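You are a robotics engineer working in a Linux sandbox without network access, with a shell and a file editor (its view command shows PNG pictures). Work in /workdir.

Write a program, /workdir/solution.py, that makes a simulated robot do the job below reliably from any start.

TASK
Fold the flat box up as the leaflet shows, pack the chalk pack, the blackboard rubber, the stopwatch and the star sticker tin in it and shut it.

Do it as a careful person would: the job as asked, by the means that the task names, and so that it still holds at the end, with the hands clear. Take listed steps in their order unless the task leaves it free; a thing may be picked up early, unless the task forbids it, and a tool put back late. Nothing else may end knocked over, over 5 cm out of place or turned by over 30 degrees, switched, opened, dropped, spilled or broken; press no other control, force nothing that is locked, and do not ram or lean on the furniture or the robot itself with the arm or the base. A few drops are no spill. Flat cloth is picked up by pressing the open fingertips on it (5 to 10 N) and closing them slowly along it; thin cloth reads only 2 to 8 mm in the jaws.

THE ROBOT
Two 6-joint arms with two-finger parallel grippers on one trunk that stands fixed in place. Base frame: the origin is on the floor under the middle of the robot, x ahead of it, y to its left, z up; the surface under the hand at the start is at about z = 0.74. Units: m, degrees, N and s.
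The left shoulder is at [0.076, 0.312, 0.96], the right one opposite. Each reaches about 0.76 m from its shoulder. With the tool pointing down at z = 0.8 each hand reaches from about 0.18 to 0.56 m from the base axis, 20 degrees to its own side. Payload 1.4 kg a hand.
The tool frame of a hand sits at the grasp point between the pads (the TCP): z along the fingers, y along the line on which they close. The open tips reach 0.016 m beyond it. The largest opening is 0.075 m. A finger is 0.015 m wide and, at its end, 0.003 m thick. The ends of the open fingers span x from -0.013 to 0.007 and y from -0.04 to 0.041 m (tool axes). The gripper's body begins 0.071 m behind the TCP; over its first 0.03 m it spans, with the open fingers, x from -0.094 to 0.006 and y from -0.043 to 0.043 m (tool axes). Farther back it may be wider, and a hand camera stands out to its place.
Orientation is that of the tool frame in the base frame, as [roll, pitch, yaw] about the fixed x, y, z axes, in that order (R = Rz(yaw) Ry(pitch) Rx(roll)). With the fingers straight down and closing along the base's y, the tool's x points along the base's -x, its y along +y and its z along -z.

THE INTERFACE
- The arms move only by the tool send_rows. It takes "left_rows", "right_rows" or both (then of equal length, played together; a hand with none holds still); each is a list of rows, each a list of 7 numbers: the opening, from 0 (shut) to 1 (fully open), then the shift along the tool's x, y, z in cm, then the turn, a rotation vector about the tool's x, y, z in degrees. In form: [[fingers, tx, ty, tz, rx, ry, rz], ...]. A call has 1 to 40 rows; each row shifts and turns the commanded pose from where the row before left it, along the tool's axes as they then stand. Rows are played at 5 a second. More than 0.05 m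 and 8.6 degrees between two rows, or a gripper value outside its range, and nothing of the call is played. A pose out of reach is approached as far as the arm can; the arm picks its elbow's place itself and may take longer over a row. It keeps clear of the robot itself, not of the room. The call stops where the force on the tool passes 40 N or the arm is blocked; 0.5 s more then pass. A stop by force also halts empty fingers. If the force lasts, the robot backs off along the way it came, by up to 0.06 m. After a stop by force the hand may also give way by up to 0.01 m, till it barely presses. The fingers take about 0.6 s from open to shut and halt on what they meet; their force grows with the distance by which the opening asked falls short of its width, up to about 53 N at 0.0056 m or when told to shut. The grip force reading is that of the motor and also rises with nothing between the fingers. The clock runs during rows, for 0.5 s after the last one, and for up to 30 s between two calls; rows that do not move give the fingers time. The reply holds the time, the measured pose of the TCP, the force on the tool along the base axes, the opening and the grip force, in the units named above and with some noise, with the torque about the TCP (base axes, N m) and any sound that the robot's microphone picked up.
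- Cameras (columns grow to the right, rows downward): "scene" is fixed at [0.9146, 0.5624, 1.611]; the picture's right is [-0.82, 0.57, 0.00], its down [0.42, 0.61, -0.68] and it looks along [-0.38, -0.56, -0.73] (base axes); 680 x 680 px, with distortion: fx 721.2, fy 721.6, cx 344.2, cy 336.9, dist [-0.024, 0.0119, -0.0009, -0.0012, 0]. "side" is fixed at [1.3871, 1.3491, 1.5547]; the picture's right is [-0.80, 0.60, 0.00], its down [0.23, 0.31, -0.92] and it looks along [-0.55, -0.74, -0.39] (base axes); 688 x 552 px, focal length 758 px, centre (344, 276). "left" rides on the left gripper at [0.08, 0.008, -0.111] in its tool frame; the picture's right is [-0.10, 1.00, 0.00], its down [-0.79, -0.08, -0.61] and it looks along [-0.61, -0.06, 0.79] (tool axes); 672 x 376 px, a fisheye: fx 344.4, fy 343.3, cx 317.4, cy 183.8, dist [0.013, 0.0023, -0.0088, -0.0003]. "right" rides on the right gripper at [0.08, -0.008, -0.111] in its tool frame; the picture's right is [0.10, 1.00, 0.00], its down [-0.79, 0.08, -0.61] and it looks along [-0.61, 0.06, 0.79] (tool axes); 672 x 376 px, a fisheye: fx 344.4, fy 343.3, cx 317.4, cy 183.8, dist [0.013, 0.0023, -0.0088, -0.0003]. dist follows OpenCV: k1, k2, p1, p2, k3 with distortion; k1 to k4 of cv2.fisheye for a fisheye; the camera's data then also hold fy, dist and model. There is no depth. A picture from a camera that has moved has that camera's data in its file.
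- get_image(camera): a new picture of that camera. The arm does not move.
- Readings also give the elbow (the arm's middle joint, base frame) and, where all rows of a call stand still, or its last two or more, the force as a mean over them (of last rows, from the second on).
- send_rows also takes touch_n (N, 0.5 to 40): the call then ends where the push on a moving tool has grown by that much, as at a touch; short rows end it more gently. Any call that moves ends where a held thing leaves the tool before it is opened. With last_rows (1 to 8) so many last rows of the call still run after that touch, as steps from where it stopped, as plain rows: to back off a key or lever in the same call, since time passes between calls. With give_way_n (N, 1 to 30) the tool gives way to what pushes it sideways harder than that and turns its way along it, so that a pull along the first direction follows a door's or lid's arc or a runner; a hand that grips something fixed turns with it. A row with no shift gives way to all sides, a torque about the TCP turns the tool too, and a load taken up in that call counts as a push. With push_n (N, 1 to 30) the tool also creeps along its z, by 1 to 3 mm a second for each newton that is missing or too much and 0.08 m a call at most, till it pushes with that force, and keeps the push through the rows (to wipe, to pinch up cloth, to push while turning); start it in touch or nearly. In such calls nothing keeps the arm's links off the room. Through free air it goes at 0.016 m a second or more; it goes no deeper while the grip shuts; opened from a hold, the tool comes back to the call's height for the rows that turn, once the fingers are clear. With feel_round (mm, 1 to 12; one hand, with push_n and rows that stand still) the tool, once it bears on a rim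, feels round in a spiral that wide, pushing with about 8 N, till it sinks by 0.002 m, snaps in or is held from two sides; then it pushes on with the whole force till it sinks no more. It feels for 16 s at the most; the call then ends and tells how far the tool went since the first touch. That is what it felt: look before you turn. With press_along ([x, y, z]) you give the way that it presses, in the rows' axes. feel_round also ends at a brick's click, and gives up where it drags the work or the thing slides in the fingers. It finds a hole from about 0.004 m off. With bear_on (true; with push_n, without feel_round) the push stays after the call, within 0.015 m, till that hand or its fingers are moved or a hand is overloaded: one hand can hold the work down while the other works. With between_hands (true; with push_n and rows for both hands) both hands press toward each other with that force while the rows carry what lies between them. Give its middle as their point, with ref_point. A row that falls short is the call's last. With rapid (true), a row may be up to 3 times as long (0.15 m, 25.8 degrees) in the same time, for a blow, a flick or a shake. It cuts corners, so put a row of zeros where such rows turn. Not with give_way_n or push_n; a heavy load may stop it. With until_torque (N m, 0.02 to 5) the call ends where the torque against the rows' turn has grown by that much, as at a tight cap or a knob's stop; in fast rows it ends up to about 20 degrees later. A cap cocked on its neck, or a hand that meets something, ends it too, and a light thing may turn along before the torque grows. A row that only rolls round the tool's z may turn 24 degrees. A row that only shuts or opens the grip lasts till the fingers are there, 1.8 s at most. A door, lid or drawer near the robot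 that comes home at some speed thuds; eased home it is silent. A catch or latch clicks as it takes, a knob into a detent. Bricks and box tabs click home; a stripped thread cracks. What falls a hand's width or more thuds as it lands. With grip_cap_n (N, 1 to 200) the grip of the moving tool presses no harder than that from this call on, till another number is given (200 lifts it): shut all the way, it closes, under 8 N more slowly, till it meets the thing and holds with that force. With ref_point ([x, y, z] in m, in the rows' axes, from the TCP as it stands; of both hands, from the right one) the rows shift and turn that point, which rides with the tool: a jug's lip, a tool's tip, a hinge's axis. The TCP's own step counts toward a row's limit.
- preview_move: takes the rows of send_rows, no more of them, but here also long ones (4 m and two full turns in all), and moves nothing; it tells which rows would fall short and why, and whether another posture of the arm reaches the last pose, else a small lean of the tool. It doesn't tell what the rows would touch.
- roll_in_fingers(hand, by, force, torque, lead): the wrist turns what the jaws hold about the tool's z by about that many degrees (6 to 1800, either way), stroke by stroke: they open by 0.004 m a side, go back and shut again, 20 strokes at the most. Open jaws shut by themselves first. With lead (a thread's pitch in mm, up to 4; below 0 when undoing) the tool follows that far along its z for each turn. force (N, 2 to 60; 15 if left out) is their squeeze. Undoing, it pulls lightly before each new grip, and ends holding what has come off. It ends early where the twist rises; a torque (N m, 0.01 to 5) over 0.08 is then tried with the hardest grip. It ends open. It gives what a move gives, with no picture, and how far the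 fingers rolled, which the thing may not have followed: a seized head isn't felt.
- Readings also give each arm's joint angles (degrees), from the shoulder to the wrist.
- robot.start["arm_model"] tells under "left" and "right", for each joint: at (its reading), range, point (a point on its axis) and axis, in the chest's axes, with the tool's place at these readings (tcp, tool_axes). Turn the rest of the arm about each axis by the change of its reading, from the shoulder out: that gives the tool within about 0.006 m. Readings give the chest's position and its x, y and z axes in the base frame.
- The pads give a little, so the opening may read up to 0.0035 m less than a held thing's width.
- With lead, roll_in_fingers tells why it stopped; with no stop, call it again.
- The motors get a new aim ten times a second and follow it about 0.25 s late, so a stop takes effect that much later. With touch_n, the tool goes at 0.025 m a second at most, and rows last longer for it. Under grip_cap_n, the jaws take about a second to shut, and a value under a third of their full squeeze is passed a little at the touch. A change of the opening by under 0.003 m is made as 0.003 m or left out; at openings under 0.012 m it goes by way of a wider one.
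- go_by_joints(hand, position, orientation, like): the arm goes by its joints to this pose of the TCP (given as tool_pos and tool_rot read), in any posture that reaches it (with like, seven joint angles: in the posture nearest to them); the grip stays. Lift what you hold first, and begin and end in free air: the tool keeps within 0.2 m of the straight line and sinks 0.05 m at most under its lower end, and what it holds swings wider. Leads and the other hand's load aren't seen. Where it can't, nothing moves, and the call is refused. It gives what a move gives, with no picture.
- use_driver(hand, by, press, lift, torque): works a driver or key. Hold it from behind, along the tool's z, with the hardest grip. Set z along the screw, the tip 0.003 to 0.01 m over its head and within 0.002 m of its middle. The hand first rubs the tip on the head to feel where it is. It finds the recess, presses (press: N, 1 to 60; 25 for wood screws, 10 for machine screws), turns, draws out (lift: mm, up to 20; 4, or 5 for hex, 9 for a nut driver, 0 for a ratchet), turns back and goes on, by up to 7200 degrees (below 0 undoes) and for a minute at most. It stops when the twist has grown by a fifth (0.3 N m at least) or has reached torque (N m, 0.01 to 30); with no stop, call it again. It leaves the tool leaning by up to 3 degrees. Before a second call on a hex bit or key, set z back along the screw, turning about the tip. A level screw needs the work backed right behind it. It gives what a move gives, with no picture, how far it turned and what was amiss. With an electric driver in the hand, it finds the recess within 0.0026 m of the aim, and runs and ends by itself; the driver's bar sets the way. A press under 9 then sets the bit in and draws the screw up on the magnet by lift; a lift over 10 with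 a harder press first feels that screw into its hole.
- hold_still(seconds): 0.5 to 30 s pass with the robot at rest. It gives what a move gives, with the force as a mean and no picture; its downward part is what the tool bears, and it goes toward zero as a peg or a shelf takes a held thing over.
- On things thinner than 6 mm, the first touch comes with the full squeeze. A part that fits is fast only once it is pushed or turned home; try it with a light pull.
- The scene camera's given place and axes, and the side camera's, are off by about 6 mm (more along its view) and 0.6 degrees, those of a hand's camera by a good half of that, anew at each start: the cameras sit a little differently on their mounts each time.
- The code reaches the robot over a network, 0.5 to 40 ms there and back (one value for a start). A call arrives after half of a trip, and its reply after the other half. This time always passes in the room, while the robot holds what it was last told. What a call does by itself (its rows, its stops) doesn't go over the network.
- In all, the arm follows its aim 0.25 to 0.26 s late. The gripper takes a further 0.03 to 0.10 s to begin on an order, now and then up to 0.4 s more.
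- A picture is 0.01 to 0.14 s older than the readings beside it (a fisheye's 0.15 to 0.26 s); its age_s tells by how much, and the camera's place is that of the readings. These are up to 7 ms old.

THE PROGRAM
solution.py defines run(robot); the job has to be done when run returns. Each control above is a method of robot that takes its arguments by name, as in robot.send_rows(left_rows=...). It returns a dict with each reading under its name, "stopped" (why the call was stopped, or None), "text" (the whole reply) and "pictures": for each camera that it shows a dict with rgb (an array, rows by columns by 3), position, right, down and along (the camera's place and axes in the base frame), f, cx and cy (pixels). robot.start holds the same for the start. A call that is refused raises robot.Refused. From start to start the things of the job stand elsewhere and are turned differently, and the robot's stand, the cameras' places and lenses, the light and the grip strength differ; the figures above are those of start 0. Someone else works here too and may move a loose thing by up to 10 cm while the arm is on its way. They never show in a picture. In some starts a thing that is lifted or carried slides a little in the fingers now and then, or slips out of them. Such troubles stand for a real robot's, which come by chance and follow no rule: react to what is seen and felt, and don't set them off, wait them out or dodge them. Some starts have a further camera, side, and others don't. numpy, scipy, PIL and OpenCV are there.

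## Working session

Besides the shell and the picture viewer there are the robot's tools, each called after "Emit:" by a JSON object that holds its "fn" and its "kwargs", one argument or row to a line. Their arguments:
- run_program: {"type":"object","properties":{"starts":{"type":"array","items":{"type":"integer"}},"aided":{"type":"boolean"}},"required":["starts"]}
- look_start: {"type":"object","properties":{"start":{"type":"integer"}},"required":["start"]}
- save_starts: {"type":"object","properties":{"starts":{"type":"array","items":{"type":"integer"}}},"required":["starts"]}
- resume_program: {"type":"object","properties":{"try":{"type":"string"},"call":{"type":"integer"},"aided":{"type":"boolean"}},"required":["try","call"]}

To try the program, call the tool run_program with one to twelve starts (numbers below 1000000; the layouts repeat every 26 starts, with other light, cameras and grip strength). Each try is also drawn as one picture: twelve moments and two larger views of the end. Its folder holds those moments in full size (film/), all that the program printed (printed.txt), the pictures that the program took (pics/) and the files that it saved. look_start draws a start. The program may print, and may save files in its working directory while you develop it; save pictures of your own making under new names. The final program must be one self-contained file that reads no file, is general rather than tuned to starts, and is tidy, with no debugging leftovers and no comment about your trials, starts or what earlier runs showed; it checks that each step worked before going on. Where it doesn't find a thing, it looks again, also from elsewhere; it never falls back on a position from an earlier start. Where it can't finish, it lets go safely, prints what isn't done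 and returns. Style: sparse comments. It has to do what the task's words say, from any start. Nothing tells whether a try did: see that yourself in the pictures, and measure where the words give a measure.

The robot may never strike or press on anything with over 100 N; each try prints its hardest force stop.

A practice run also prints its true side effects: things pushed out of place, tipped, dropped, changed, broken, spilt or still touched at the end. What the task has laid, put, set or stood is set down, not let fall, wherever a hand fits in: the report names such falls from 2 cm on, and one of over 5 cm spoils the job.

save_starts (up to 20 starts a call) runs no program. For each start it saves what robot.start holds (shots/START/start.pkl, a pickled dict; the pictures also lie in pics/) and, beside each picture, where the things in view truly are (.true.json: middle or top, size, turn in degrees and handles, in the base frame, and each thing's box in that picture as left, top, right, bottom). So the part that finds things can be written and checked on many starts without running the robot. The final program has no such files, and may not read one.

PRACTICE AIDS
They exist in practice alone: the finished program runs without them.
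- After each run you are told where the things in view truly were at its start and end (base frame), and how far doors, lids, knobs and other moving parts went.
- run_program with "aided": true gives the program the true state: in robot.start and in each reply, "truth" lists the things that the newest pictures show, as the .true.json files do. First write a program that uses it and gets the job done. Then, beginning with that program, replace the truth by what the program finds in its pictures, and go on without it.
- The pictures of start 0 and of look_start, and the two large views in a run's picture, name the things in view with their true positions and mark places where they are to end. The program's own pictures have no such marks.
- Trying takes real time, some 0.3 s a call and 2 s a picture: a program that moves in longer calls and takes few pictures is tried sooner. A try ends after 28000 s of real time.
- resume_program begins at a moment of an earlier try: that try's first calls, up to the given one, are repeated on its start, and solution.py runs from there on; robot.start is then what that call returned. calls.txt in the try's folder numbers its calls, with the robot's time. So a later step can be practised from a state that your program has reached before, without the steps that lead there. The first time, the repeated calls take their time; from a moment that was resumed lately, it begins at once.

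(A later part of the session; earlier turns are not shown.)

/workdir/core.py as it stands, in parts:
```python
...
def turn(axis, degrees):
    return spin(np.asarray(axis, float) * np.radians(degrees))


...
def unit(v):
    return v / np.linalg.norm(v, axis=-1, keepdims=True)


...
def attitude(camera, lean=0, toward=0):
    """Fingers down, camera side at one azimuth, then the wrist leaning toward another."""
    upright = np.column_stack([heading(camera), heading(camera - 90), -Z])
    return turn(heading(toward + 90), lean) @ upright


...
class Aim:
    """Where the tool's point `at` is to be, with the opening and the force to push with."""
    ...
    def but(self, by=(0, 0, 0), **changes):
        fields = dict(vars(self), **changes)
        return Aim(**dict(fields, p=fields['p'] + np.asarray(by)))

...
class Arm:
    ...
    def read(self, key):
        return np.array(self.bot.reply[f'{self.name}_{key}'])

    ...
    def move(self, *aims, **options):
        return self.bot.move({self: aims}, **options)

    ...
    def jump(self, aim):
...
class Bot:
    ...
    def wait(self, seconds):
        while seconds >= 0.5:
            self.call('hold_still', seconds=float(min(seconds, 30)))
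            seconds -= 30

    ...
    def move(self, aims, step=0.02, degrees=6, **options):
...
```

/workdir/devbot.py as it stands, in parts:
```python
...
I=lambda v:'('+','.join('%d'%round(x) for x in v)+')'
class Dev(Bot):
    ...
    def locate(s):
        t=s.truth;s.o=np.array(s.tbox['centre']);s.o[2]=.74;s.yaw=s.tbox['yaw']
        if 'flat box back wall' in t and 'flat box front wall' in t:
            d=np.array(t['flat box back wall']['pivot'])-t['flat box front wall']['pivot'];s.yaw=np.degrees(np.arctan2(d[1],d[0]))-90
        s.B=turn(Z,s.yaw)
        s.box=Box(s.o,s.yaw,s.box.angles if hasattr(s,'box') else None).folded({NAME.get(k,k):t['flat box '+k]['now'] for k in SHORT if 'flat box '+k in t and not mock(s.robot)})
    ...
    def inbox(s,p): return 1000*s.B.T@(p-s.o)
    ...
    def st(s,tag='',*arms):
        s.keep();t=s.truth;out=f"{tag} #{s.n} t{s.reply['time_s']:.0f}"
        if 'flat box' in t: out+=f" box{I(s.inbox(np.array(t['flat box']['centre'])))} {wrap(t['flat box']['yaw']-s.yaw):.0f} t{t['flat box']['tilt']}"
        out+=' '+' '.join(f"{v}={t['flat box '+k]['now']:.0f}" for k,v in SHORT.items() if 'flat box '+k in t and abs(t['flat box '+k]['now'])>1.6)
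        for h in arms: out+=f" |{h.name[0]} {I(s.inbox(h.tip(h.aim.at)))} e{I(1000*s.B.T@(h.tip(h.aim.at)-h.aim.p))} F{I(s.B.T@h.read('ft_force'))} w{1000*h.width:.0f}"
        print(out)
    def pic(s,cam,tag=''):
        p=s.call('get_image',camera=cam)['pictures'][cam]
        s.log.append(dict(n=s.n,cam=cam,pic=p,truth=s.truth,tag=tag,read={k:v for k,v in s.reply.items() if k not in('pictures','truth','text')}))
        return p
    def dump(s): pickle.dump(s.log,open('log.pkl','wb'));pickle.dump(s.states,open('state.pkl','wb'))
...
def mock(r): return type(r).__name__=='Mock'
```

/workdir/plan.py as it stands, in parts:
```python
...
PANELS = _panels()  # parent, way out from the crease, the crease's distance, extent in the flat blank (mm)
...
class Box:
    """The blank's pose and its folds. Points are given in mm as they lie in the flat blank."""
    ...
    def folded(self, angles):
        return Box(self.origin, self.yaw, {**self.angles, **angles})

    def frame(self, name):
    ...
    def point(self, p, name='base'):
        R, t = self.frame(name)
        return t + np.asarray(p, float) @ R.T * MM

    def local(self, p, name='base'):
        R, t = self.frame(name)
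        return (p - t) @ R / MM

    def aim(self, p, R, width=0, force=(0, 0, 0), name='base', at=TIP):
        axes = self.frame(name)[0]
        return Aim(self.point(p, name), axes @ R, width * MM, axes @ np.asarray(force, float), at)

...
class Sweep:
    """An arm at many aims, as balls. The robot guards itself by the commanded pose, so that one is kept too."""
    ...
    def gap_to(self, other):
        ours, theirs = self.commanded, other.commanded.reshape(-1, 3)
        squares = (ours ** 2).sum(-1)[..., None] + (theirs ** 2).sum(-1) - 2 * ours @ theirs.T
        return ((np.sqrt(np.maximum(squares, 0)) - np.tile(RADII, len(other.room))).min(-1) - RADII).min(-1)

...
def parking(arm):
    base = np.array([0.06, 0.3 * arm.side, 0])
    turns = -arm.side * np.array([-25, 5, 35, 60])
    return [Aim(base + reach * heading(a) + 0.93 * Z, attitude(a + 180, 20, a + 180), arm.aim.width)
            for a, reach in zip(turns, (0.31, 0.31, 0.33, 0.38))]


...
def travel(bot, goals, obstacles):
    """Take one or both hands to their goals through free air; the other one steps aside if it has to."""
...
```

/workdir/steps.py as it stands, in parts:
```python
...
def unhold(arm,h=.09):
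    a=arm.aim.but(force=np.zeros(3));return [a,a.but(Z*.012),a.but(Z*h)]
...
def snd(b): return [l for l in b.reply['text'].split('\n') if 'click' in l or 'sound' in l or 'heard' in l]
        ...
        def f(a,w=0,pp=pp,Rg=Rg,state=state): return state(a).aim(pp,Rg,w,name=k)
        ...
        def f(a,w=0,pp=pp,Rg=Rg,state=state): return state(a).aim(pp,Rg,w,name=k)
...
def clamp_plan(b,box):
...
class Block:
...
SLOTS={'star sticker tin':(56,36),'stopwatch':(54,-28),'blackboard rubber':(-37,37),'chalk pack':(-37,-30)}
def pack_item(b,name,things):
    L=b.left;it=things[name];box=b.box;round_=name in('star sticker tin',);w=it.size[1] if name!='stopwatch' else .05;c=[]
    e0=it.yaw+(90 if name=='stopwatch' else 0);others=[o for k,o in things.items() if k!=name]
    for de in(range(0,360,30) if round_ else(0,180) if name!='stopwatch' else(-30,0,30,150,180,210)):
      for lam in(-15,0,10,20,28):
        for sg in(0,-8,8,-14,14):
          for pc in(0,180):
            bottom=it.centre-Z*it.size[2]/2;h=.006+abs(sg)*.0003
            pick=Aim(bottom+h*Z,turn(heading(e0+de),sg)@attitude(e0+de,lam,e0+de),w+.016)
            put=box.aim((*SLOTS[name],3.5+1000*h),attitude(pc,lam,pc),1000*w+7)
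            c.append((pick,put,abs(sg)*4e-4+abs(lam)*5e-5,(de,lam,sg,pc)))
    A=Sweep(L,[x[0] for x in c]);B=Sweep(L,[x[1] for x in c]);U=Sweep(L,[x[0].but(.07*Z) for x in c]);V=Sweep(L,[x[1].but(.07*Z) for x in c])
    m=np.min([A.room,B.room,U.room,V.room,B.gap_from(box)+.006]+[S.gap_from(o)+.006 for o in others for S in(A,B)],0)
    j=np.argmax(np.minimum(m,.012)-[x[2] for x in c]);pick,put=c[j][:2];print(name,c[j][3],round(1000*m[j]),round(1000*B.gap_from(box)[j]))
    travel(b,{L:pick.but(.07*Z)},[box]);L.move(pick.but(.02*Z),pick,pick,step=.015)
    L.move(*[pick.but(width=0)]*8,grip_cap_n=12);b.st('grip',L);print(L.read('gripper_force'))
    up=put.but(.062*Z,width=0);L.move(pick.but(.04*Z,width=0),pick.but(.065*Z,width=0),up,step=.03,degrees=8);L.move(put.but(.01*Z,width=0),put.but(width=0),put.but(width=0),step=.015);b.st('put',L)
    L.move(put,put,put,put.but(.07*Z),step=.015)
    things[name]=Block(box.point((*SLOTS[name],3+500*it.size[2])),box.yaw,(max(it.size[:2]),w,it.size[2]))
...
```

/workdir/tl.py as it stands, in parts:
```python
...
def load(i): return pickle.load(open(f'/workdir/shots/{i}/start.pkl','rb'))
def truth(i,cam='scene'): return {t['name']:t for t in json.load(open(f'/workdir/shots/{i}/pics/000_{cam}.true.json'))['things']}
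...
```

View /workdir/runs/051_start14/film.png

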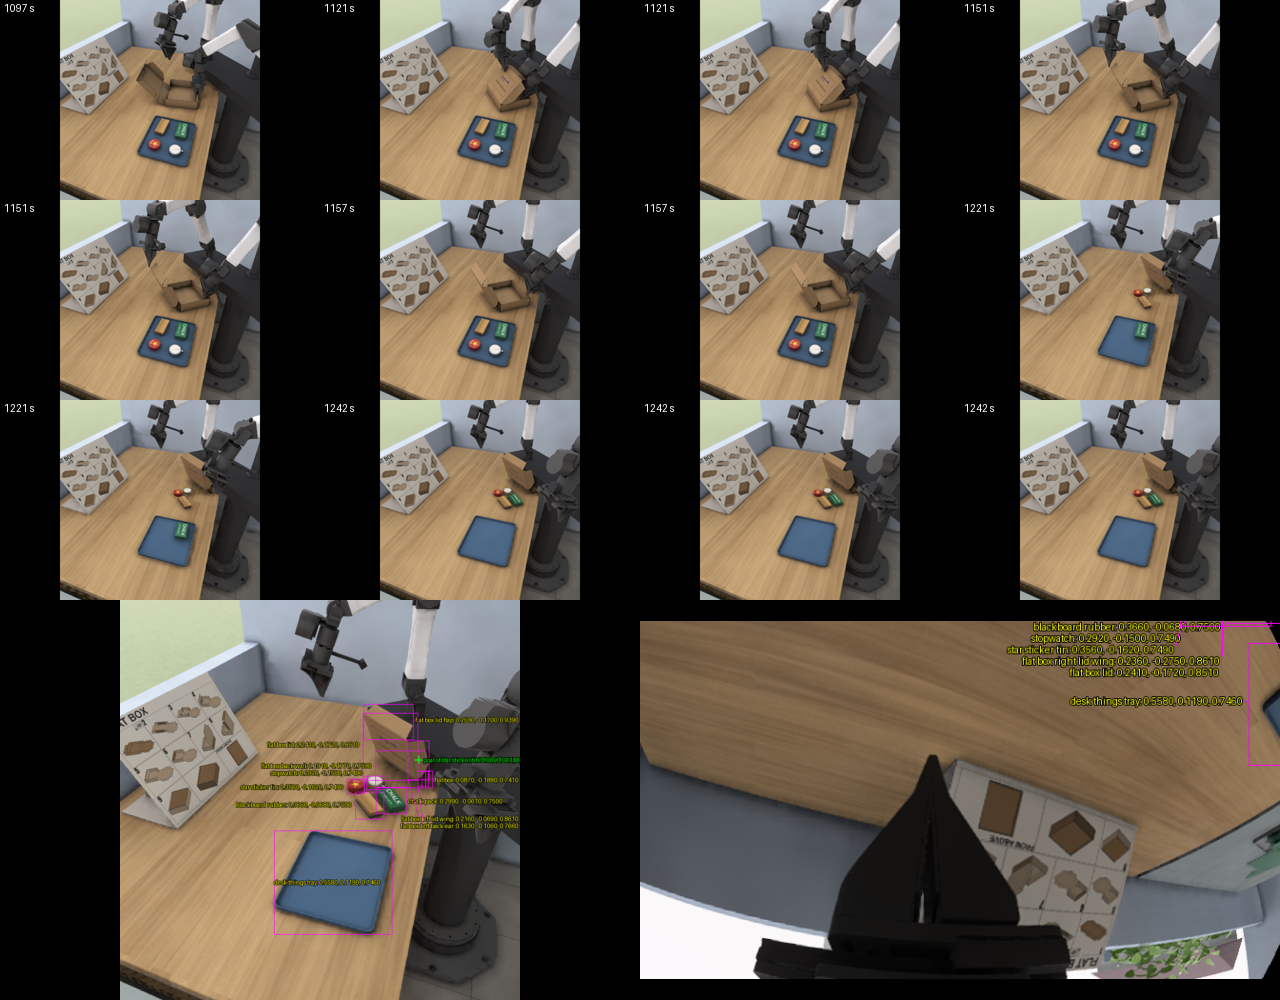

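```bash
cd /workdir; tail -3 runs/051_start14/calls.txt; python - <<'E'
import re
s=open('steps.py').read()
s=s.replace("L.move(pick.but(.04*Z,width=0),pick.but(.065*Z,width=0),up,step=.03,degrees=8);","L.move(pick.but(.04*Z,width=0),pick.but(.075*Z,width=0));travel(b,{L:up},[Grown(box,.03)]);")
s+='''
class Grown:
    def __init__(s,t,r): s.t,s.r=t,r
    def distance(s,p): return s.t.distance(p)-s.r
'''
open('steps.py','w').write(s)
E
cat > e11.py <<'E'
def run(robot):
    b=Dev(robot,14,495,'051_start14');L,R=b.left,b.right;A=b.A
    try:
        b.box=b.box.folded({'left side':90,'right side':90,'front':90,'top':81,'inner':99,**{k:89 for k in PANELS if 'ear' in k},'back':46,'lid':20,'right wing':74,'left wing':66,'tuck':71})
        if mock(robot):
            L.jump(b.box.aim((-90,-83,82),attitude(180,35,180),0));L.aim.width=0;R.jump(parking(R)[0])
        things={k:Block(b.truth[k]['centre'],b.truth[k]['yaw'],b.truth[k]['size']) for k in SLOTS}
        for k in SLOTS: pack_item(b,k,things)
        L.move(L.aim,grip_cap_n=200);travel(b,{L:parking(L)[1]},[b.box]);b.pic('scene');b.locate();b.st('packed');print([I(b.inbox(np.array(b.truth[k]['centre']))) for k in SLOTS if k in b.truth])
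    finally: b.dump()
E
cat core.py plan.py devbot.py steps.py e11.py > solution.py; python mock.py 14 .315 -.108 -95
```

```text
554 1237.4 s preview_move
555 1242.4 s send_rows
556 1242.4 s get_image
star sticker tin (120, 28, 0, 180) 7 1
  REACH left row 15 / 16 [0.63  0.125 0.836] [ 17.  68.  34.  49.  85. -11.] -0.0
grip; 0.0
  REACH left row 4 / 5 [0.631 0.125 0.848] [ 17.  68.  32.  51.  85. -11.] -2.0
put; stopwatch (-30, 10, 0, 180) 9 3
grip; 0.0
put; blackboard rubber (0, 0, -8, 180) 17 11
grip; 0.0
put; chalk pack (0, 10, 0, 180) 8 2
grip; 0.0
put; packed; ['(-267,296,13)', '(-325,220,13)', '(-180,228,14)', '(-235,153,14)']
MOCK END 103.9
```

```bash
cd /workdir; sed -i 's/pick.but(.075\*Z,width=0));travel/pick.but(.07*Z-.025*X,width=0));travel/' steps.py; cat core.py plan.py devbot.py steps.py e11.py > solution.py; python mock.py 14 .315 -.108 -95 | head -4
```

```text
star sticker tin (120, 28, 0, 180) 7 1
  REACH left row 15 / 16 [0.63  0.125 0.836] [ 17.  68.  34.  49.  85. -11.] -0.0
grip; 0.0
put; stopwatch (-30, 10, 0, 180) 9 3
```

Emit:
{"fn": "resume_program", "kwargs": {
  "try": "051_start14",
  "call": 495,
  "aided": true
}}

```text
start 14: the program ran to its end; ended at 1252 s after 77 calls; force stops 0; side effects: none; picture: runs/052_start14/film.png
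truly, at the start (base frame, m): flat box middle [0.364, -0.112, 0.741], turned -132.0 degrees; chalk pack middle [0.488, 0.113, 0.754], turned 51.0 degrees; flat box inside top [0.366, -0.113, 0.743], turned -132.0 degrees; blackboard rubber middle [0.558, 0.051, 0.754], turned 44.0 degrees; stopwatch middle [0.563, 0.197, 0.753], turned 58.0 degrees; star sticker tin middle [0.633, 0.132, 0.753], turned 33.0 degrees; flat box front wall middle [0.282, -0.038, 0.741], turned to -0.0 degrees (shut 90.0, open 0.0); flat box right side middle [0.28, -0.206, 0.741], turned to 0.0 degrees (shut 90.0, open 0.0); flat box wall top middle [0.261, -0.019, 0.741], turned to -0.0 degrees (shut 90.0, open 0.0); flat box left front ear middle [0.365, 0.057, 0.741], turned to -0.0 degrees (shut 90.0, open 0.0); flat box right front ear middle [0.196, -0.131, 0.741], turned to -0.0 degrees (shut 90.0, open 0.0); flat box inner wall middle [0.241, -0.001, 0.741], turned to -0.0 degrees (shut 90.0, open 0.0); flat box back wall middle [0.447, -0.187, 0.741], turned to -0.0 degrees (shut 90.0, open 0.0); flat box left side middle [0.449, -0.018, 0.741], turned to 0.0 degrees (shut 90.0, open 0.0); flat box right back ear middle [0.362, -0.28, 0.741], turned to 0.0 degrees (shut 90.0, open 0.0); desk things tray middle [0.558, 0.119, 0.746], turned 48.0 degrees
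truly, at the end (base frame, m): flat box middle [0.323, -0.118, 0.741], turned -96.0 degrees; chalk pack middle [0.295, -0.072, 0.753], turned 84.0 degrees; flat box inside top [0.325, -0.118, 0.743], turned -96.0 degrees; blackboard rubber middle [0.362, -0.087, 0.753], turned -95.0 degrees; stopwatch middle [0.287, -0.16, 0.752], turned 27.0 degrees; star sticker tin middle [0.353, -0.172, 0.752], turned -39.0 degrees; flat box right lid wing middle [0.466, -0.234, 0.855], turned to 74.2 degrees (shut 90.0, open 0.0); flat box right side middle [0.313, -0.219, 0.766], turned to 89.4 degrees (shut 90.0, open 0.0); flat box right back ear middle [0.399, -0.2, 0.766], turned to 90.0 degrees (shut 90.0, open 0.0); desk things tray middle [0.558, 0.119, 0.746], turned 48.0 degrees; flat box left lid wing middle [0.486, -0.028, 0.854], turned to 65.0 degrees (shut 90.0, open 0.0); flat box left side middle [0.333, -0.017, 0.766], turned to 90.2 degrees (shut 90.0, open 0.0); flat box lid flap middle [0.519, -0.137, 0.927], turned to 71.0 degrees (shut 90.0, open 0.0); flat box lid middle [0.489, -0.134, 0.842], turned to 19.3 degrees (shut 90.0, open 0.0); flat box back wall middle [0.428, -0.128, 0.757], turned to 39.3 degrees (shut 90.0, open 0.0); flat box wall top middle [0.24, -0.11, 0.791], turned to 83.5 degrees (shut 90.0, open 0.0)
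truly, parts that move: flat box front wall turns from 90 (shut) to 0 (open) degrees: -0 at the start, -0 to 90.4 on the way, 89.4 at the end; flat box right side turns from 90 (shut) to 0 (open) degrees: 0 at the start, 0 to 89.8 on the way, 89.4 at the end; flat box wall top turns from 90 (shut) to 0 (open) degrees: -0 at the start, -0 to 84 on the way, 83.5 at the end; flat box left front ear turns from 90 (shut) to 0 (open) degrees: -0 at the start, -0 to 89.9 on the way, 89.6 at the end; flat box right front ear turns from 90 (shut) to 0 (open) degrees: -0 at the start, -0 to 89.9 on the way, 89.6 at the end; flat box inner wall turns from 90 (shut) to 0 (open) degrees: -0 at the start, -0 to 97.5 on the way, 95.6 at the end; flat box back wall turns from 90 (shut) to 0 (open) degrees: -0 at the start, -0 to 45.4 on the way, 39.3 at the end; flat box left side turns from 90 (shut) to 0 (open) degrees: 0 at the start, 0 to 90.2 on the way, 90.2 at the end
star sticker tin (120, 28, 0, 180) 7 1
grip #503 t1169 box(0,0,1) 0 t0 Ls=90 Rs=89 RF=90 LB=90 RB=90 B=45 lid=21 Lw=66 Rw=74 |l (-279,284,7) e(-1,-2,-3) F(0,-2,1) w49
12.2
put #511 t1178 box(0,0,1) 0 t0 Ls=90 Rs=89 RF=90 LB=90 RB=90 F=89 T=84 I=96 B=45 Rw=74 |l (54,36,10) e(-2,0,0) F(0,1,1) w49
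stopwatch (-30, 20, 0, 180) 9 3
grip #521 t1192 box(0,0,1) 0 t0 Ls=90 Rs=89 RF=90 LB=90 RB=90 lid=21 tuck=71 Lw=66 Rw=74 |l (-337,210,10) e(-1,1,0) F(1,-3,2) w49
12.5
put #529 t1200 box(0,0,1) 0 t0 Ls=90 Rs=89 LF=90 RF=90 LB=90 RB=90 F=89 T=84 I=96 B=45 |l (53,-30,11) e(-1,-2,1) F(1,1,4) w49
blackboard rubber (180, 20, 8, 180) 10 4
grip #539 t1214 box(0,0,1) -1 t0 Ls=90 Rs=89 LB=90 RB=90 B=39 lid=19 tuck=71 Lw=65 Rw=74 |l (-191,216,9) e(-1,-3,-3) F(-3,-5,2) w43
8.9
put #547 t1223 box(0,0,1) -1 t0 Ls=90 Rs=89 LF=90 LB=90 RB=90 F=89 T=84 I=96 B=39 lid=19 |l (-39,36,12) e(-2,-1,0) F(-2,-2,2) w42
chalk pack (0, 10, 0, 180) 8 2
grip #557 t1236 box(0,0,1) -1 t0 Ls=90 Rs=89 LF=90 LB=90 RB=90 B=39 lid=19 Lw=65 Rw=74 |l (-247,141,6) e(-1,-2,-4) F(-1,-4,1) w48
12.0
put #565 t1244 box(0,0,1) -1 t0 Ls=90 Rs=89 LF=90 RF=90 LB=90 RB=90 F=89 T=84 I=96 B=39 |l (-39,-32,8) e(-2,-2,-1) F(-1,0,1) w48
packed #572 t1252 box(0,0,1) 0 t0 Ls=90 Rs=89 RF=90 RB=90 B=39 lid=19 tuck=71 Lw=65 Rw=74
['(51,35,12)', '(46,-31,12)', '(-35,36,13)', '(-43,-33,13)']
```

```bash
cd /workdir
cat >> steps.py <<'E'
def lid_state(box,t):
    B0,l0=box.angles['back'],box.angles['lid'];B=min(90,B0+(t-B0-l0)*.77);return box.folded({'back':B,'lid':t-B})
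def clamp_aim(box,s,t,wing,F,cam,back,gap=0,along=100,out=20):
    k='right wing' if s>0 else 'left wing';f=lid_state(box,t).folded({k:wing});n=-f.frame(k)[0][:,2];A=f.frame('lid')[0]
    z=box.R@unit(np.array([-s*np.tan(np.radians(out)),np.tan(np.radians(back)),-1]))
    x=unit(np.cross(n,z));x*=np.sign(x@box.R@Y)*cam
    tip=f.point((s*(97.5+17),136.1+along,-2.5-gap),k)-box.R@Y*np.interp(t,[100,150],[0,.014])
    drive=-box.R@Y*np.interp(t,[60,100,125],[0,1,1])-Z*np.interp(t,[75,100,125,150],[0,2.5,2.5,3])
    return Aim(tip,np.column_stack([x,np.cross(z,x),z]),0,(-n*F+drive)*(F>0))
def clamp_lid(b,F=8):
    L,R=b.left,b.right;box=b.box;t0=box.angles['back']+box.angles['lid'];plan=clamp_plan(b,box);print([p[2] for p in plan.values()])
    at={a:p[1] for a,p in plan.items()};w0={L:box.angles['left wing'],R:box.angles['right wing']}
    travel(b,{a:at[a](t0,w0[a],0,25) for a in at},[box])
    b.move({a:[at[a](t0,w0[a],0,6),at[a](t0,w0[a],0),at[a](t0,80,3),at[a](t0,86,5)] for a in at},step=.03);b.st('clamp',L,R)
    for T in([65,72,80],[90,100,110],[118,126],[134],[142],[150],[158]):
        b.move({a:[at[a](t,np.interp(t,[90,120],[86,93]),np.interp(t,[80,120,142,158],[5,F,F,F-2])) for t in T] for a in at},step=.04);b.st(str(T[-1]),L,R)
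    b.pic('scene');return at
E
cat > e12.py <<'E'
def run(robot):
    b=Dev(robot,14,572,'052_start14');L,R=b.left,b.right;A=b.A
    try:
        b.box=b.box.folded({'left side':90,'right side':90,'front':90,'top':81,'inner':99,**{k:89 for k in PANELS if 'ear' in k},'back':39,'lid':19,'right wing':74,'left wing':65,'tuck':71})
        if mock(robot):
            L.jump(parking(L)[1]);R.jump(parking(R)[0])
        at=clamp_lid(b)
        b.move({a:[at[a](158,90,0),at[a](158,90,0,20),at[a](158,90,0,20).but(.06*Z)] for a in at});b.st('off');b.wait(5);b.pic('scene');b.st('later')
    finally: b.dump()
E
cat core.py plan.py devbot.py steps.py e12.py > solution.py; python mock.py 14 .323 -.118 -96
```

```text
[('left', -1, 20, 15, 0, 41), ('right', -1, 20, 0, 0, 36)]
clamp; 80; 110; 126; 134; 142; 150; 158; off; later; MOCK END 20.299999999999997
```

Emit:
{"fn": "resume_program", "kwargs": {
  "try": "052_start14",
  "call": 572,
  "aided": true
}}

```text
start 14: the program crashed; ended at 1271 s after 17 calls; force stops 0; side effects: desk stars was dropped, not set down; picture: runs/053_start14/film.png
truly, at the start (base frame, m): flat box middle [0.364, -0.112, 0.741], turned -132.0 degrees; chalk pack middle [0.488, 0.113, 0.754], turned 51.0 degrees; flat box inside top [0.366, -0.113, 0.743], turned -132.0 degrees; blackboard rubber middle [0.558, 0.051, 0.754], turned 44.0 degrees; stopwatch middle [0.563, 0.197, 0.753], turned 58.0 degrees; star sticker tin middle [0.633, 0.132, 0.753], turned 33.0 degrees; flat box front wall middle [0.282, -0.038, 0.741], turned to -0.0 degrees (shut 90.0, open 0.0); flat box right side middle [0.28, -0.206, 0.741], turned to 0.0 degrees (shut 90.0, open 0.0); flat box wall top middle [0.261, -0.019, 0.741],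 turned to -0.0 degrees (shut 90.0, open 0.0); flat box left front ear middle [0.365, 0.057, 0.741], turned to -0.0 degrees (shut 90.0, open 0.0); flat box right front ear middle [0.196, -0.131, 0.741], turned to -0.0 degrees (shut 90.0, open 0.0); flat box inner wall middle [0.241, -0.001, 0.741], turned to -0.0 degrees (shut 90.0, open 0.0); flat box back wall middle [0.447, -0.187, 0.741], turned to -0.0 degrees (shut 90.0, open 0.0); flat box left side middle [0.449, -0.018, 0.741], turned to 0.0 degrees (shut 90.0, open 0.0); flat box right back ear middle [0.362, -0.28, 0.741], turned to 0.0 degrees (shut 90.0, open 0.0); desk things tray middle [0.558, 0.119, 0.746], turned 48.0 degrees
truly, at the end (base frame, m): flat box middle [0.251, -0.147, 0.741], turned -91.0 degrees; chalk pack middle [0.488, 0.113, 0.754], turned 51.0 degrees; flat box inside top [0.253, -0.147, 0.743], turned -91.0 degrees; blackboard rubber middle [0.558, 0.051, 0.754], turned 44.0 degrees; stopwatch middle [0.563, 0.197, 0.753], turned 58.0 degrees; star sticker tin middle [0.55, 0.159, 0.764], turned -16.0 degrees; flat box left lid wing middle [0.395, -0.046, 0.861], turned to 67.5 degrees (shut 90.0, open 0.0); flat box right side middle [0.249, -0.249, 0.766], turned to 89.4 degrees (shut 90.0, open 0.0); flat box wall top middle [0.168, -0.145, 0.791], turned to 83.7 degrees (shut 90.0, open 0.0); flat box right back ear middle [0.333, -0.223, 0.766], turned to 90.0 degrees (shut 90.0, open 0.0); flat box inner wall middle [0.172, -0.145, 0.767], turned to 95.4 degrees (shut 90.0, open 0.0); flat box front wall middle [0.164, -0.145, 0.766], turned to 89.4 degrees (shut 90.0, open 0.0); flat box lid flap middle [0.427, -0.151, 0.938], turned to 71.0 degrees (shut 90.0, open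 0.0); flat box right lid wing middle [0.389, -0.252, 0.861], turned to 74.6 degrees (shut 90.0, open 0.0); flat box lid middle [0.407, -0.151, 0.85], turned to 19.4 degrees (shut 90.0, open 0.0); flat box left back ear middle [0.336, -0.075, 0.766], turned to 90.0 degrees (shut 90.0, open 0.0)
truly, parts that move: flat box front wall turns from 90 (shut) to 0 (open) degrees: -0 at the start, -0 to 89.5 on the way, 89.4 at the end; flat box right side turns from 90 (shut) to 0 (open) degrees: 0 at the start, 0 to 89.4 on the way, 89.4 at the end; flat box wall top turns from 90 (shut) to 0 (open) degrees: -0 at the start, -0 to 83.7 on the way, 83.7 at the end; flat box left front ear turns from 90 (shut) to 0 (open) degrees: -0 at the start, -0 to -0 on the way, -0 at the end; flat box right front ear turns from 90 (shut) to 0 (open) degrees: -0 at the start, -0 to -0 on the way, -0 at the end; flat box inner wall turns from 90 (shut) to 0 (open) degrees: -0 at the start, -0 to 95.6 on the way, 95.4 at the end; flat box back wall turns from 90 (shut) to 0 (open) degrees: -0 at the start, -0 to 45.8 on the way, 45.5 at the end; flat box left side turns from 90 (shut) to 0 (open) degrees: 0 at the start, 0 to 90.2 on the way, 90.2 at the end
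[('left', -1, 30, 0, 0, 47), ('right', -1, 20, 0, 0, -10)]
  box moved 578 (-9,0,1) (-306,248,187) (90,163,125)
clamp #578 t1266 box(-9,0,1) 4 t0 Rs=89 LB=90 RB=90 T=84 B=40 lid=19 tuck=71 Lw=68 Rw=74 |l (-306,248,187) e(-204,84,61) F(-1,-5,-1) w0 |r (90,163,125) e(-13,-1,-1) F(1,4,0) w0
  box moved 580 (-15,-6,1) (-268,213,203) (90,113,144)
80 #580 t1267 box(-15,-6,1) 4 t0 Rs=89 LB=90 RB=90 T=84 B=46 lid=19 tuck=71 Lw=68 Rw=75 |l (-268,213,203) e(-165,98,59) F(0,7,2) w0 |r (90,113,144) e(-13,-2,1) F(1,5,1) w0
110 #582 t1268 box(-15,-6,1) 4 t0 Rs=89 RB=90 F=89 T=84 I=95 B=46 lid=19 tuck=71 Lw=68 Rw=75 |l (-213,164,194) e(-112,121,56) F(2,7,1) w0 |r (84,37,140) e(-17,-6,2) F(0,4,-1) w0
126 #584 t1269 box(-15,-6,1) 4 t0 Rs=89 RB=90 F=89 T=84 I=95 B=46 lid=19 tuck=71 Lw=68 Rw=75 |l (-189,141,182) e(-88,134,60) F(1,3,-1) w0 |r (83,1,127) e(-18,-5,6) F(-1,4,0) w0
134 #586 t1270 box(-15,-6,1) 4 t0 Rs=89 RB=90 F=89 T=84 I=95 B=46 lid=19 tuck=71 Lw=68 Rw=75 |l (-180,132,172) e(-80,137,61) F(1,3,0) w0 |r (82,-11,118) e(-19,-6,7) F(0,4,1) w0
142 #588 t1271 box(-15,-6,1) 4 t0 Rs=89 LB=90 RB=90 F=89 T=84 I=95 lid=19 tuck=71 Lw=68 Rw=75 |l (-174,125,161) e(-73,140,62) F(2,4,1) w0 |r (83,-20,107) e(-17,-5,8) F(0,4,-1) w0
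Traceback (most recent call last):
  File "solution.py", line 952, in run
    at=clamp_lid(b)
  File "solution.py", line 944, in clamp_lid
    b.move({a:[at[a](t,np.interp(t,[90,120],[86,93]),np.interp(t,[80,120,142,158],[5,F,F,F-2])) for t in T] for a in at},step=.04);b.st(str(T[-1]),L,R)
    ~~~~~~^^^^^^^^^^^^^^^^^^^^^^^^^^^^^^^^^^^^^^^^^^^^^^^^^^^^^^^^^^^^^^^^^^^^^^^^^^^^^^^^^^^^^^^^^^^^^^^^^^^^^^^^^^^^^^^^^^^^^^^^
  File "solution.py", line 251, in move
    self.check(part)
    ~~~~~~~~~~^^^^^^
  File "solution.py", line 479, in check
    if 'short' in t: raise Exception(('SHORT',s.n,t[t.index('('):][:110],t[:40]))
                     ^^^^^^^^^^^^^^^^^^^^^^^^^^^^^^^^^^^^^^^^^^^^^^^^^^^^^^^^^^^^
Exception: ('SHORT', 589, "(row 1: the arm would meet the robot's body; short by 0.019 m and 1.0 degrees; no clear posture reaches the la", 'right hand would fall short: row 1 (row ')
```

```bash
cd /workdir
cat > e12.py <<'E'
def run(robot):
    b=Dev(robot,14,495,'051_start14');L,R=b.left,b.right;A=b.A
    try:
        b.box=b.box.folded({'left side':90,'right side':90,'front':90,'top':81,'inner':99,**{k:89 for k in PANELS if 'ear' in k},'back':46,'lid':20,'right wing':74,'left wing':66,'tuck':71})
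        if mock(robot):
            L.jump(b.box.aim((-90,-83,82),attitude(180,35,180),0));L.aim.width=0;R.jump(parking(R)[0])
        things={k:Block(b.truth[k]['centre'],b.truth[k]['yaw'],b.truth[k]['size']) for k in SLOTS}
        for k in SLOTS: pack_item(b,k,things)
        L.move(L.aim,grip_cap_n=200);travel(b,{L:parking(L)[1]},[b.box]);b.pic('scene');b.locate();b.st('packed');print([I(b.inbox(np.array(b.truth[k]['centre']))) for k in SLOTS if k in b.truth])
        at=clamp_lid(b)
        b.move({a:[at[a](158,90,0),at[a](158,90,0,20),at[a](158,90,0,20).but(.06*Z)] for a in at});b.st('off');b.wait(5);b.pic('scene');b.st('later')
    finally: b.dump()
E
sed -i "s/b.st('grip',L);print(L.read('gripper_force'))/0/; s/step=.015);b.st('put',L)/step=.015)/" steps.py
cat core.py plan.py devbot.py steps.py e12.py > solution.py; python mock.py 14 .315 -.108 -95
```

```text
star sticker tin (120, 28, 0, 180) 7 1
  REACH left row 15 / 16 [0.63  0.125 0.836] [ 17.  68.  34.  49.  85. -11.] -0.0
stopwatch (-30, 10, 0, 180) 9 3
blackboard rubber (0, 0, -8, 180) 17 11
chalk pack (0, 10, 0, 180) 8 2
packed; ['(-267,296,13)', '(-325,220,13)', '(-180,228,14)', '(-235,153,14)']
[('left', -1, 20, 15, 0, 75), ('right', -1, 20, 0, 0, 34)]
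clamp; 80; 110; 126; 134; 142; 150; 158; off; later; MOCK END 116.10000000000001
```

Emit:
{"fn": "resume_program", "kwargs": {
  "try": "051_start14",
  "call": 495,
  "aided": true
}}

```text
start 14: the program ran to its end; ended at 1273 s after 102 calls; force stops 0; side effects: none; picture: runs/054_start14/film.png
truly, at the start (base frame, m): flat box middle [0.364, -0.112, 0.741], turned -132.0 degrees; chalk pack middle [0.488, 0.113, 0.754], turned 51.0 degrees; flat box inside top [0.366, -0.113, 0.743], turned -132.0 degrees; blackboard rubber middle [0.558, 0.051, 0.754], turned 44.0 degrees; stopwatch middle [0.563, 0.197, 0.753], turned 58.0 degrees; star sticker tin middle [0.633, 0.132, 0.753], turned 33.0 degrees; flat box front wall middle [0.282, -0.038, 0.741], turned to -0.0 degrees (shut 90.0, open 0.0); flat box right side middle [0.28, -0.206, 0.741], turned to 0.0 degrees (shut 90.0, open 0.0); flat box wall top middle [0.261, -0.019, 0.741], turned to -0.0 degrees (shut 90.0, open 0.0); flat box left front ear middle [0.365, 0.057, 0.741], turned to -0.0 degrees (shut 90.0, open 0.0); flat box right front ear middle [0.196, -0.131, 0.741], turned to -0.0 degrees (shut 90.0, open 0.0); flat box inner wall middle [0.241, -0.001, 0.741], turned to -0.0 degrees (shut 90.0, open 0.0); flat box back wall middle [0.447, -0.187, 0.741], turned to -0.0 degrees (shut 90.0, open 0.0); flat box left side middle [0.449, -0.018, 0.741], turned to 0.0 degrees (shut 90.0, open 0.0); flat box right back ear middle [0.362, -0.28, 0.741], turned to 0.0 degrees (shut 90.0, open 0.0); desk things tray middle [0.558, 0.119, 0.746], turned 48.0 degrees
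truly, at the end (base frame, m): flat box middle [0.303, -0.118, 0.741], turned -94.0 degrees; chalk pack middle [0.275, -0.073, 0.753], turned 86.0 degrees; flat box inside top [0.305, -0.119, 0.743], turned -94.0 degrees; blackboard rubber middle [0.342, -0.086, 0.753], turned -95.0 degrees; stopwatch middle [0.267, -0.162, 0.752], turned 27.0 degrees; star sticker tin middle [0.335, -0.17, 0.752], turned -37.0 degrees; flat box right side middle [0.295, -0.22, 0.766], turned to 89.3 degrees (shut 90.0, open 0.0); flat box left side middle [0.311, -0.017, 0.766], turned to 90.1 degrees (shut 90.0, open 0.0); flat box left lid wing middle [0.435, -0.024, 0.863], turned to 67.6 degrees (shut 90.0, open 0.0); flat box right lid wing middle [0.419, -0.229, 0.864], turned to 76.4 degrees (shut 90.0, open 0.0); flat box right front ear middle [0.215, -0.184, 0.766], turned to 89.6 degrees (shut 90.0, open 0.0); flat box left back ear middle [0.392, -0.051, 0.766], turned to 90.0 degrees (shut 90.0, open 0.0); flat box right back ear middle [0.38, -0.199, 0.766], turned to 90.0 degrees (shut 90.0, open 0.0); flat box wall top middle [0.22, -0.112, 0.791], turned to 83.5 degrees (shut 90.0, open 0.0); flat box inner wall middle [0.224, -0.112, 0.767], turned to 95.6 degrees (shut 90.0, open 0.0); flat box front wall middle [0.217, -0.112, 0.766], turned to 89.5 degrees (shut 90.0, open 0.0)
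truly, parts that move: flat box front wall turns from 90 (shut) to 0 (open) degrees: -0 at the start, -0 to 89.5 on the way, 89.5 at the end; flat box right side turns from 90 (shut) to 0 (open) degrees: 0 at the start, 0 to 89.4 on the way, 89.3 at the end; flat box wall top turns from 90 (shut) to 0 (open) degrees: -0 at the start, -0 to 83.5 on the way, 83.5 at the end; flat box left front ear turns from 90 (shut) to 0 (open) degrees: -0 at the start, -0 to -0 on the way, -0 at the end; flat box right front ear turns from 90 (shut) to 0 (open) degrees: -0 at the start, -0 to 89.6 on the way, 89.6 at the end; flat box inner wall turns from 90 (shut) to 0 (open) degrees: -0 at the start, -0 to 95.6 on the way, 95.6 at the end; flat box back wall turns from 90 (shut) to 0 (open) degrees: -0 at the start, -0 to 90.5 on the way, 90.5 at the end; flat box left side turns from 90 (shut) to 0 (open) degrees: 0 at the start, 0 to 90.2 on the way, 90.1 at the end
star sticker tin (120, 28, 0, 180) 7 1
stopwatch (-30, 20, 0, 180) 9 3
blackboard rubber (180, 20, 8, 180) 10 4
chalk pack (0, 10, 0, 180) 8 2
packed #572 t1251 box(0,0,1) 0 t0 Ls=90 Rs=89 RB=90 T=84 B=39 lid=19 tuck=71 Lw=66 Rw=74
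['(50,35,12)', '(47,-33,12)', '(-35,35,13)', '(-43,-33,13)']
[('left', -1, 20, 15, 0, 42), ('right', -1, 20, 0, 0, 36)]
clamp #578 t1259 box(1,1,1) 0 t0 Ls=90 Rs=89 LB=90 RB=90 B=42 lid=18 tuck=71 Lw=87 Rw=86 |l (-101,162,128) e(2,-1,1) F(0,4,0) w0 |r (102,162,121) e(0,-1,-6) F(4,7,0) w0
80 #580 t1260 box(1,1,1) 0 t0 Ls=90 Rs=89 LB=90 RB=90 B=59 lid=24 tuck=71 Lw=86 Rw=87 |l (-100,110,143) e(2,-5,-1) F(-1,6,2) w0 |r (102,112,140) e(0,-3,-4) F(4,8,1) w0
110 #582 t1261 box(1,0,1) 0 t0 Ls=90 Rs=89 LB=90 RB=90 T=84 B=85 lid=31 tuck=71 Lw=89 Rw=91 |l (-99,35,129) e(2,-8,-9) F(0,9,0) w0 |r (101,38,133) e(-1,-5,-6) F(5,7,-1) w0
  box moved 584 (0,-13,1) (-99,0,116) (99,5,119)
126 #584 t1262 box(0,-13,1) 1 t0 Ls=90 Rs=89 LB=90 RB=90 T=84 B=90 lid=38 tuck=71 Lw=91 Rw=94 |l (-99,0,116) e(2,-7,-6) F(-2,7,-1) w0 |r (99,5,119) e(-1,-1,-3) F(6,6,2) w0
134 #586 t1263 box(1,-17,2) 1 t0 Ls=90 Rs=89 LB=90 RB=90 T=84 B=90 lid=44 tuck=71 Lw=91 Rw=95 |l (-98,-12,106) e(2,-7,-5) F(-5,1,0) w0 |r (100,-7,109) e(-1,-2,-2) F(5,5,-1) w0
142 #588 t1264 box(1,-18,1) 2 t0 Ls=90 Rs=89 LB=90 RB=90 T=84 I=96 lid=51 tuck=71 Lw=92 Rw=97 |l (-97,-21,96) e(3,-6,-3) F(-6,0,1) w0 |r (100,-16,98) e(-1,-1,-1) F(5,5,0) w0
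150 #590 t1264 box(1,-19,1) 2 t0 Ls=90 Rs=89 LB=90 RB=90 T=84 I=96 lid=60 tuck=71 Lw=91 Rw=97 |l (-97,-28,83) e(4,-5,-3) F(-1,5,1) w0 |r (100,-25,83) e(0,-2,-3) F(3,3,1) w0
158 #592 t1265 box(2,-19,1) 2 t0 Ls=90 Rs=89 LB=90 RB=90 T=84 I=96 lid=66 tuck=71 Lw=88 Rw=97 |l (-98,-33,70) e(3,-6,-2) F(-6,-3,3) w0 |r (101,-31,69) e(0,-4,-3) F(4,2,2) w0
off #595 t1267 box(2,-20,1) 2 t0 Ls=90 Rs=89 LB=90 RB=90 F=90 T=84 I=96 lid=29 Lw=68 Rw=76
later #597 t1273 box(2,-20,1) 2 t0 Ls=90 Rs=89 LB=90 RB=90 F=90 T=84 I=96 lid=29 Lw=68 Rw=76
```

```bash
cd /workdir; python - <<'E'
import pickle,cv2,numpy as np
L=pickle.load(open('runs/054_start14/log.pkl','rb'))
ims=[cv2.resize(l['pic']['rgb'][60:340,230:510,::-1],None,fx=1.6,fy=1.6) for l in L]
cv2.imwrite('v/a.png',np.hstack(ims))
E
```

```text
(no output)
```

View /workdir/v/a.png

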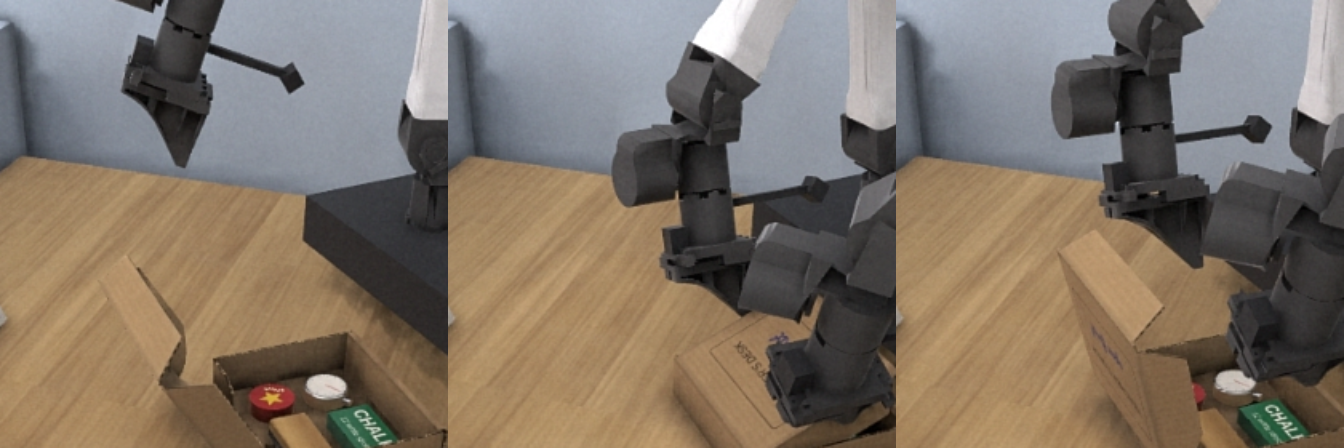

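```bash
cd /workdir; cat >> steps.py <<'E'
SHUT_AT=156
def clamp_aim(box,s,t,wing,F,cam,back,gap=0,along=110,out=20):
    k='right wing' if s>0 else 'left wing';f=lid_state(box,t).folded({k:wing});n=-f.frame(k)[0][:,2]
    z=box.R@unit(np.array([-s*np.tan(np.radians(out)),np.tan(np.radians(back)),-1]))
    tip=f.point((s*(97.5+17),136.1+along,-(2.5 if s<0 else .5)-gap),k)-box.R@Y*np.interp(t,[100,150],[0,.010])
    drive=-box.R@Y*np.interp(t,[60,100,125],[0,.7,.7])-Z*np.interp(t,[75,100,125,150],[0,2,2,2.5])
    if s<0:
        x=unit(np.cross(n,z));x*=np.sign(x@box.R@Y)*cam
        return Aim(tip,np.column_stack([x,np.cross(z,x),z]),0,(-n*F+drive)*(F>0))
    e=lid_state(box,SHUT_AT).folded({k:92});c=e.point((72,136.1+46,0),'lid')-e.point((114.5,136.1+along,0),k);w=np.linalg.norm(c);c/=w
    z=unit(z-(z@c)*c);y=c*np.sign(np.cross(c,z)@(-box.R@X))
    return Aim(tip,np.column_stack([np.cross(y,z),y,z]),w,(-n*F+drive)*(F>0),at=[.006,-w/2*np.sign(y@c),.0135])
def clamp_plan(b,box):
    t0=box.angles['back']+box.angles['lid'];plan={}
    for arm,s in((b.left,-1),(b.right,1)):
        best=[];w0=box.angles['right wing' if s>0 else 'left wing']
        for cam in(1,-1):
          for out in(20,30):
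            for b0,b1 in[(b0,b1) for b0 in(0,15,30,42) for b1 in(0,10,20) if b1<=b0]:
                at=lambda t,wing,F,gap=0,cam=cam,b0=b0,b1=b1,s=s,out=out:clamp_aim(box,s,t,wing,F,cam,np.interp(t,[t0,140],[b0,b1]),gap,out=out)
                S=Sweep(arm,[at(t0,w0,0,25)]+[at(t,92,10) for t in np.linspace(t0,158,6)])
                best.append((min(S.room.min(),.02)-(b0+b1+out)*5e-5,at,(arm.name,cam,out,b0,b1,round(1000*S.room.min()))))
        plan[arm]=max(best,key=lambda x:x[0])
    return plan
def clamp_lid(b,F=8):
    L,R=b.left,b.right;box=b.box;t0=box.angles['back']+box.angles['lid'];plan=clamp_plan(b,box);print([p[2] for p in plan.values()])
    at={a:p[1] for a,p in plan.items()};w0={L:box.angles['left wing'],R:box.angles['right wing']}
    pre={a:at[a](t0,w0[a],0).but(box.R@X*-a.side*.035) for a in at}
    travel(b,pre,[box])
    b.move({a:[at[a](t0,w0[a],0,6),at[a](t0,w0[a],0),at[a](t0,80,3),at[a](t0,86,5)] for a in at},step=.03);b.st('clamp',L,R)
    for T in([65,72,80,90,100,110],[118,126,134,142],[150,SHUT_AT]):
        b.move({a:[at[a](t,np.interp(t,[90,120],[86,93]),np.interp(t,[80,120,142,158],[5,F,F,F-2])) for t in T] for a in at},step=.04);b.st(str(T[-1]),L,R)
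    e=lid_state(box,SHUT_AT).folded({'left wing':92,'right wing':92})
    d=np.mean([a.tip(a.aim.at)-e.point((-a.side*114.5,246.1,0),a.name+' wing') for a in at],0);print('drift',I(1000*box.R.T@d))
    alpha=180-SHUT_AT+np.degrees(d[2]/.11);d[2]=0
    b.box=Box(box.origin+d,box.yaw,e.angles).folded({'lid':90-alpha})
    rear=np.array([0,-R.aim.at[1],.0145]);hold=Aim(R.tip(rear),R.aim.R,R.aim.width,-6*Z,rear);print(I(b.box.local(hold.p,'lid')))
    R.move(hold.but(p=hold.p-.002*Z,force=R.aim.force*[1,1,0]-6*Z))
    hold=R.aim.but(force=-6*Z);away=L.aim.but(force=0*Z)
    b.move({R:[hold,hold.but(R=turn(Z,15)@hold.R)],L:[away,away.but(-.025*box.R@X)]});b.st('handed',R);b.pic('scene')
def tuck_in(b,x=-25):
    L,R=b.left,b.right;box=b.box;l0=box.angles['lid'];best=[]
    for cam in(0,180):
      for lean in(15,25,35):
        def at(l,tuck,F,gap=0,cam=cam,lean=lean):
            f=box.folded({'lid':l,'tuck':tuck});return Aim(f.point((x,298.5+25,-2-gap),'tuck'),box.R@attitude(cam,lean,-90),0,F*f.frame('tuck')[0][:,2])
        S=Sweep(L,[at(l0,71,0,18),at(l0,100,5),at(80,100,5)]);best.append((min(S.room.min(),S.gap_to(Sweep(R,[R.aim])).min()-.01,.015)-lean*1e-4,at,(cam,lean,round(1000*S.room.min()))))
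    m,at,info=max(best,key=lambda x:x[0]);print(info,round(m*1000))
    travel(b,{L:at(l0,71,0,18)},[box])
    L.move(at(l0,71,0),at(l0,85,3),at(l0,103,6));b.st('tuck',L,R);h=R.aim
    def down(l): return h.but(Z*-.046*np.radians(l-l0),force=-Z*np.interp(l,[l0,l0+5],[6,10]))
    for ls in([l0+3,72,75],[78,80]):
        b.move({L:[at(l,104,6).but(force=at(l,104,6).force-Z) for l in ls],R:[down(l) for l in ls]});b.st('down',L,R)
    b.pic('scene');a=L.aim.but(force=0*Z);L.move(a,a.but(-.015*box.R@Y+.01*Z));b.st('in',R)
    b.box=box.folded({'lid':80,'tuck':92});p=b.box.aim((x,280,-1),np.eye(3),name='lid');p.R=a.R;p.width=0
    L.move(a.but(-.015*box.R@Y+.05*Z),p.but(.02*Z),p)
    q=Aim(box.point((x,-57,52.5)),a.R,0,-8*Z);L.move(q,q.but(force=-15*Z),step=.008);b.st('home',L,R);print(snd(b))
    R.move(R.aim.but(force=0*Z),R.aim.but(.06*Z,force=0*Z));b.wait(10);b.st('held',L);L.move(*unhold(L));b.st('off');b.wait(20);b.st('later');b.pic('scene')
E
cat > e12.py <<'E'
def run(robot):
    b=Dev(robot,14,495,'051_start14');L,R=b.left,b.right;A=b.A
    try:
        b.box=b.box.folded({'left side':90,'right side':90,'front':90,'top':81,'inner':99,**{k:89 for k in PANELS if 'ear' in k},'back':46,'lid':20,'right wing':74,'left wing':66,'tuck':71})
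        if mock(robot):
            L.jump(b.box.aim((-90,-83,82),attitude(180,35,180),0));L.aim.width=0;R.jump(parking(R)[0])
        things={k:Block(b.truth[k]['centre'],b.truth[k]['yaw'],b.truth[k]['size']) for k in SLOTS}
        for k in SLOTS: pack_item(b,k,things)
        L.move(L.aim,grip_cap_n=200);travel(b,{L:parking(L)[1]},[b.box]);b.locate();b.st('packed')
        clamp_lid(b);tuck_in(b)
    finally: b.dump()
E
sed -i "s/;print(name,c\[j\]\[3\],round(1000\*m\[j\]),round(1000\*B.gap_from(box)\[j\]))//" steps.py
cat core.py plan.py devbot.py steps.py e12.py > solution.py; python mock.py 14 .323 -.118 -96
```

```text
  REACH left row 15 / 16 [0.63  0.125 0.836] [ 17.  68.  34.  49.  85. -11.] -0.0
packed; [('left', -1, 20, 15, 0, 49), ('right', 1, 20, 42, 0, 3)]
clamp; 110; 142; 156; drift (1,-16,0)
(61,177,1)
handed; (180, 15, 15) 13
tuck; down; down; in; home; []
held; off; later; MOCK END 148.10000000000002
```

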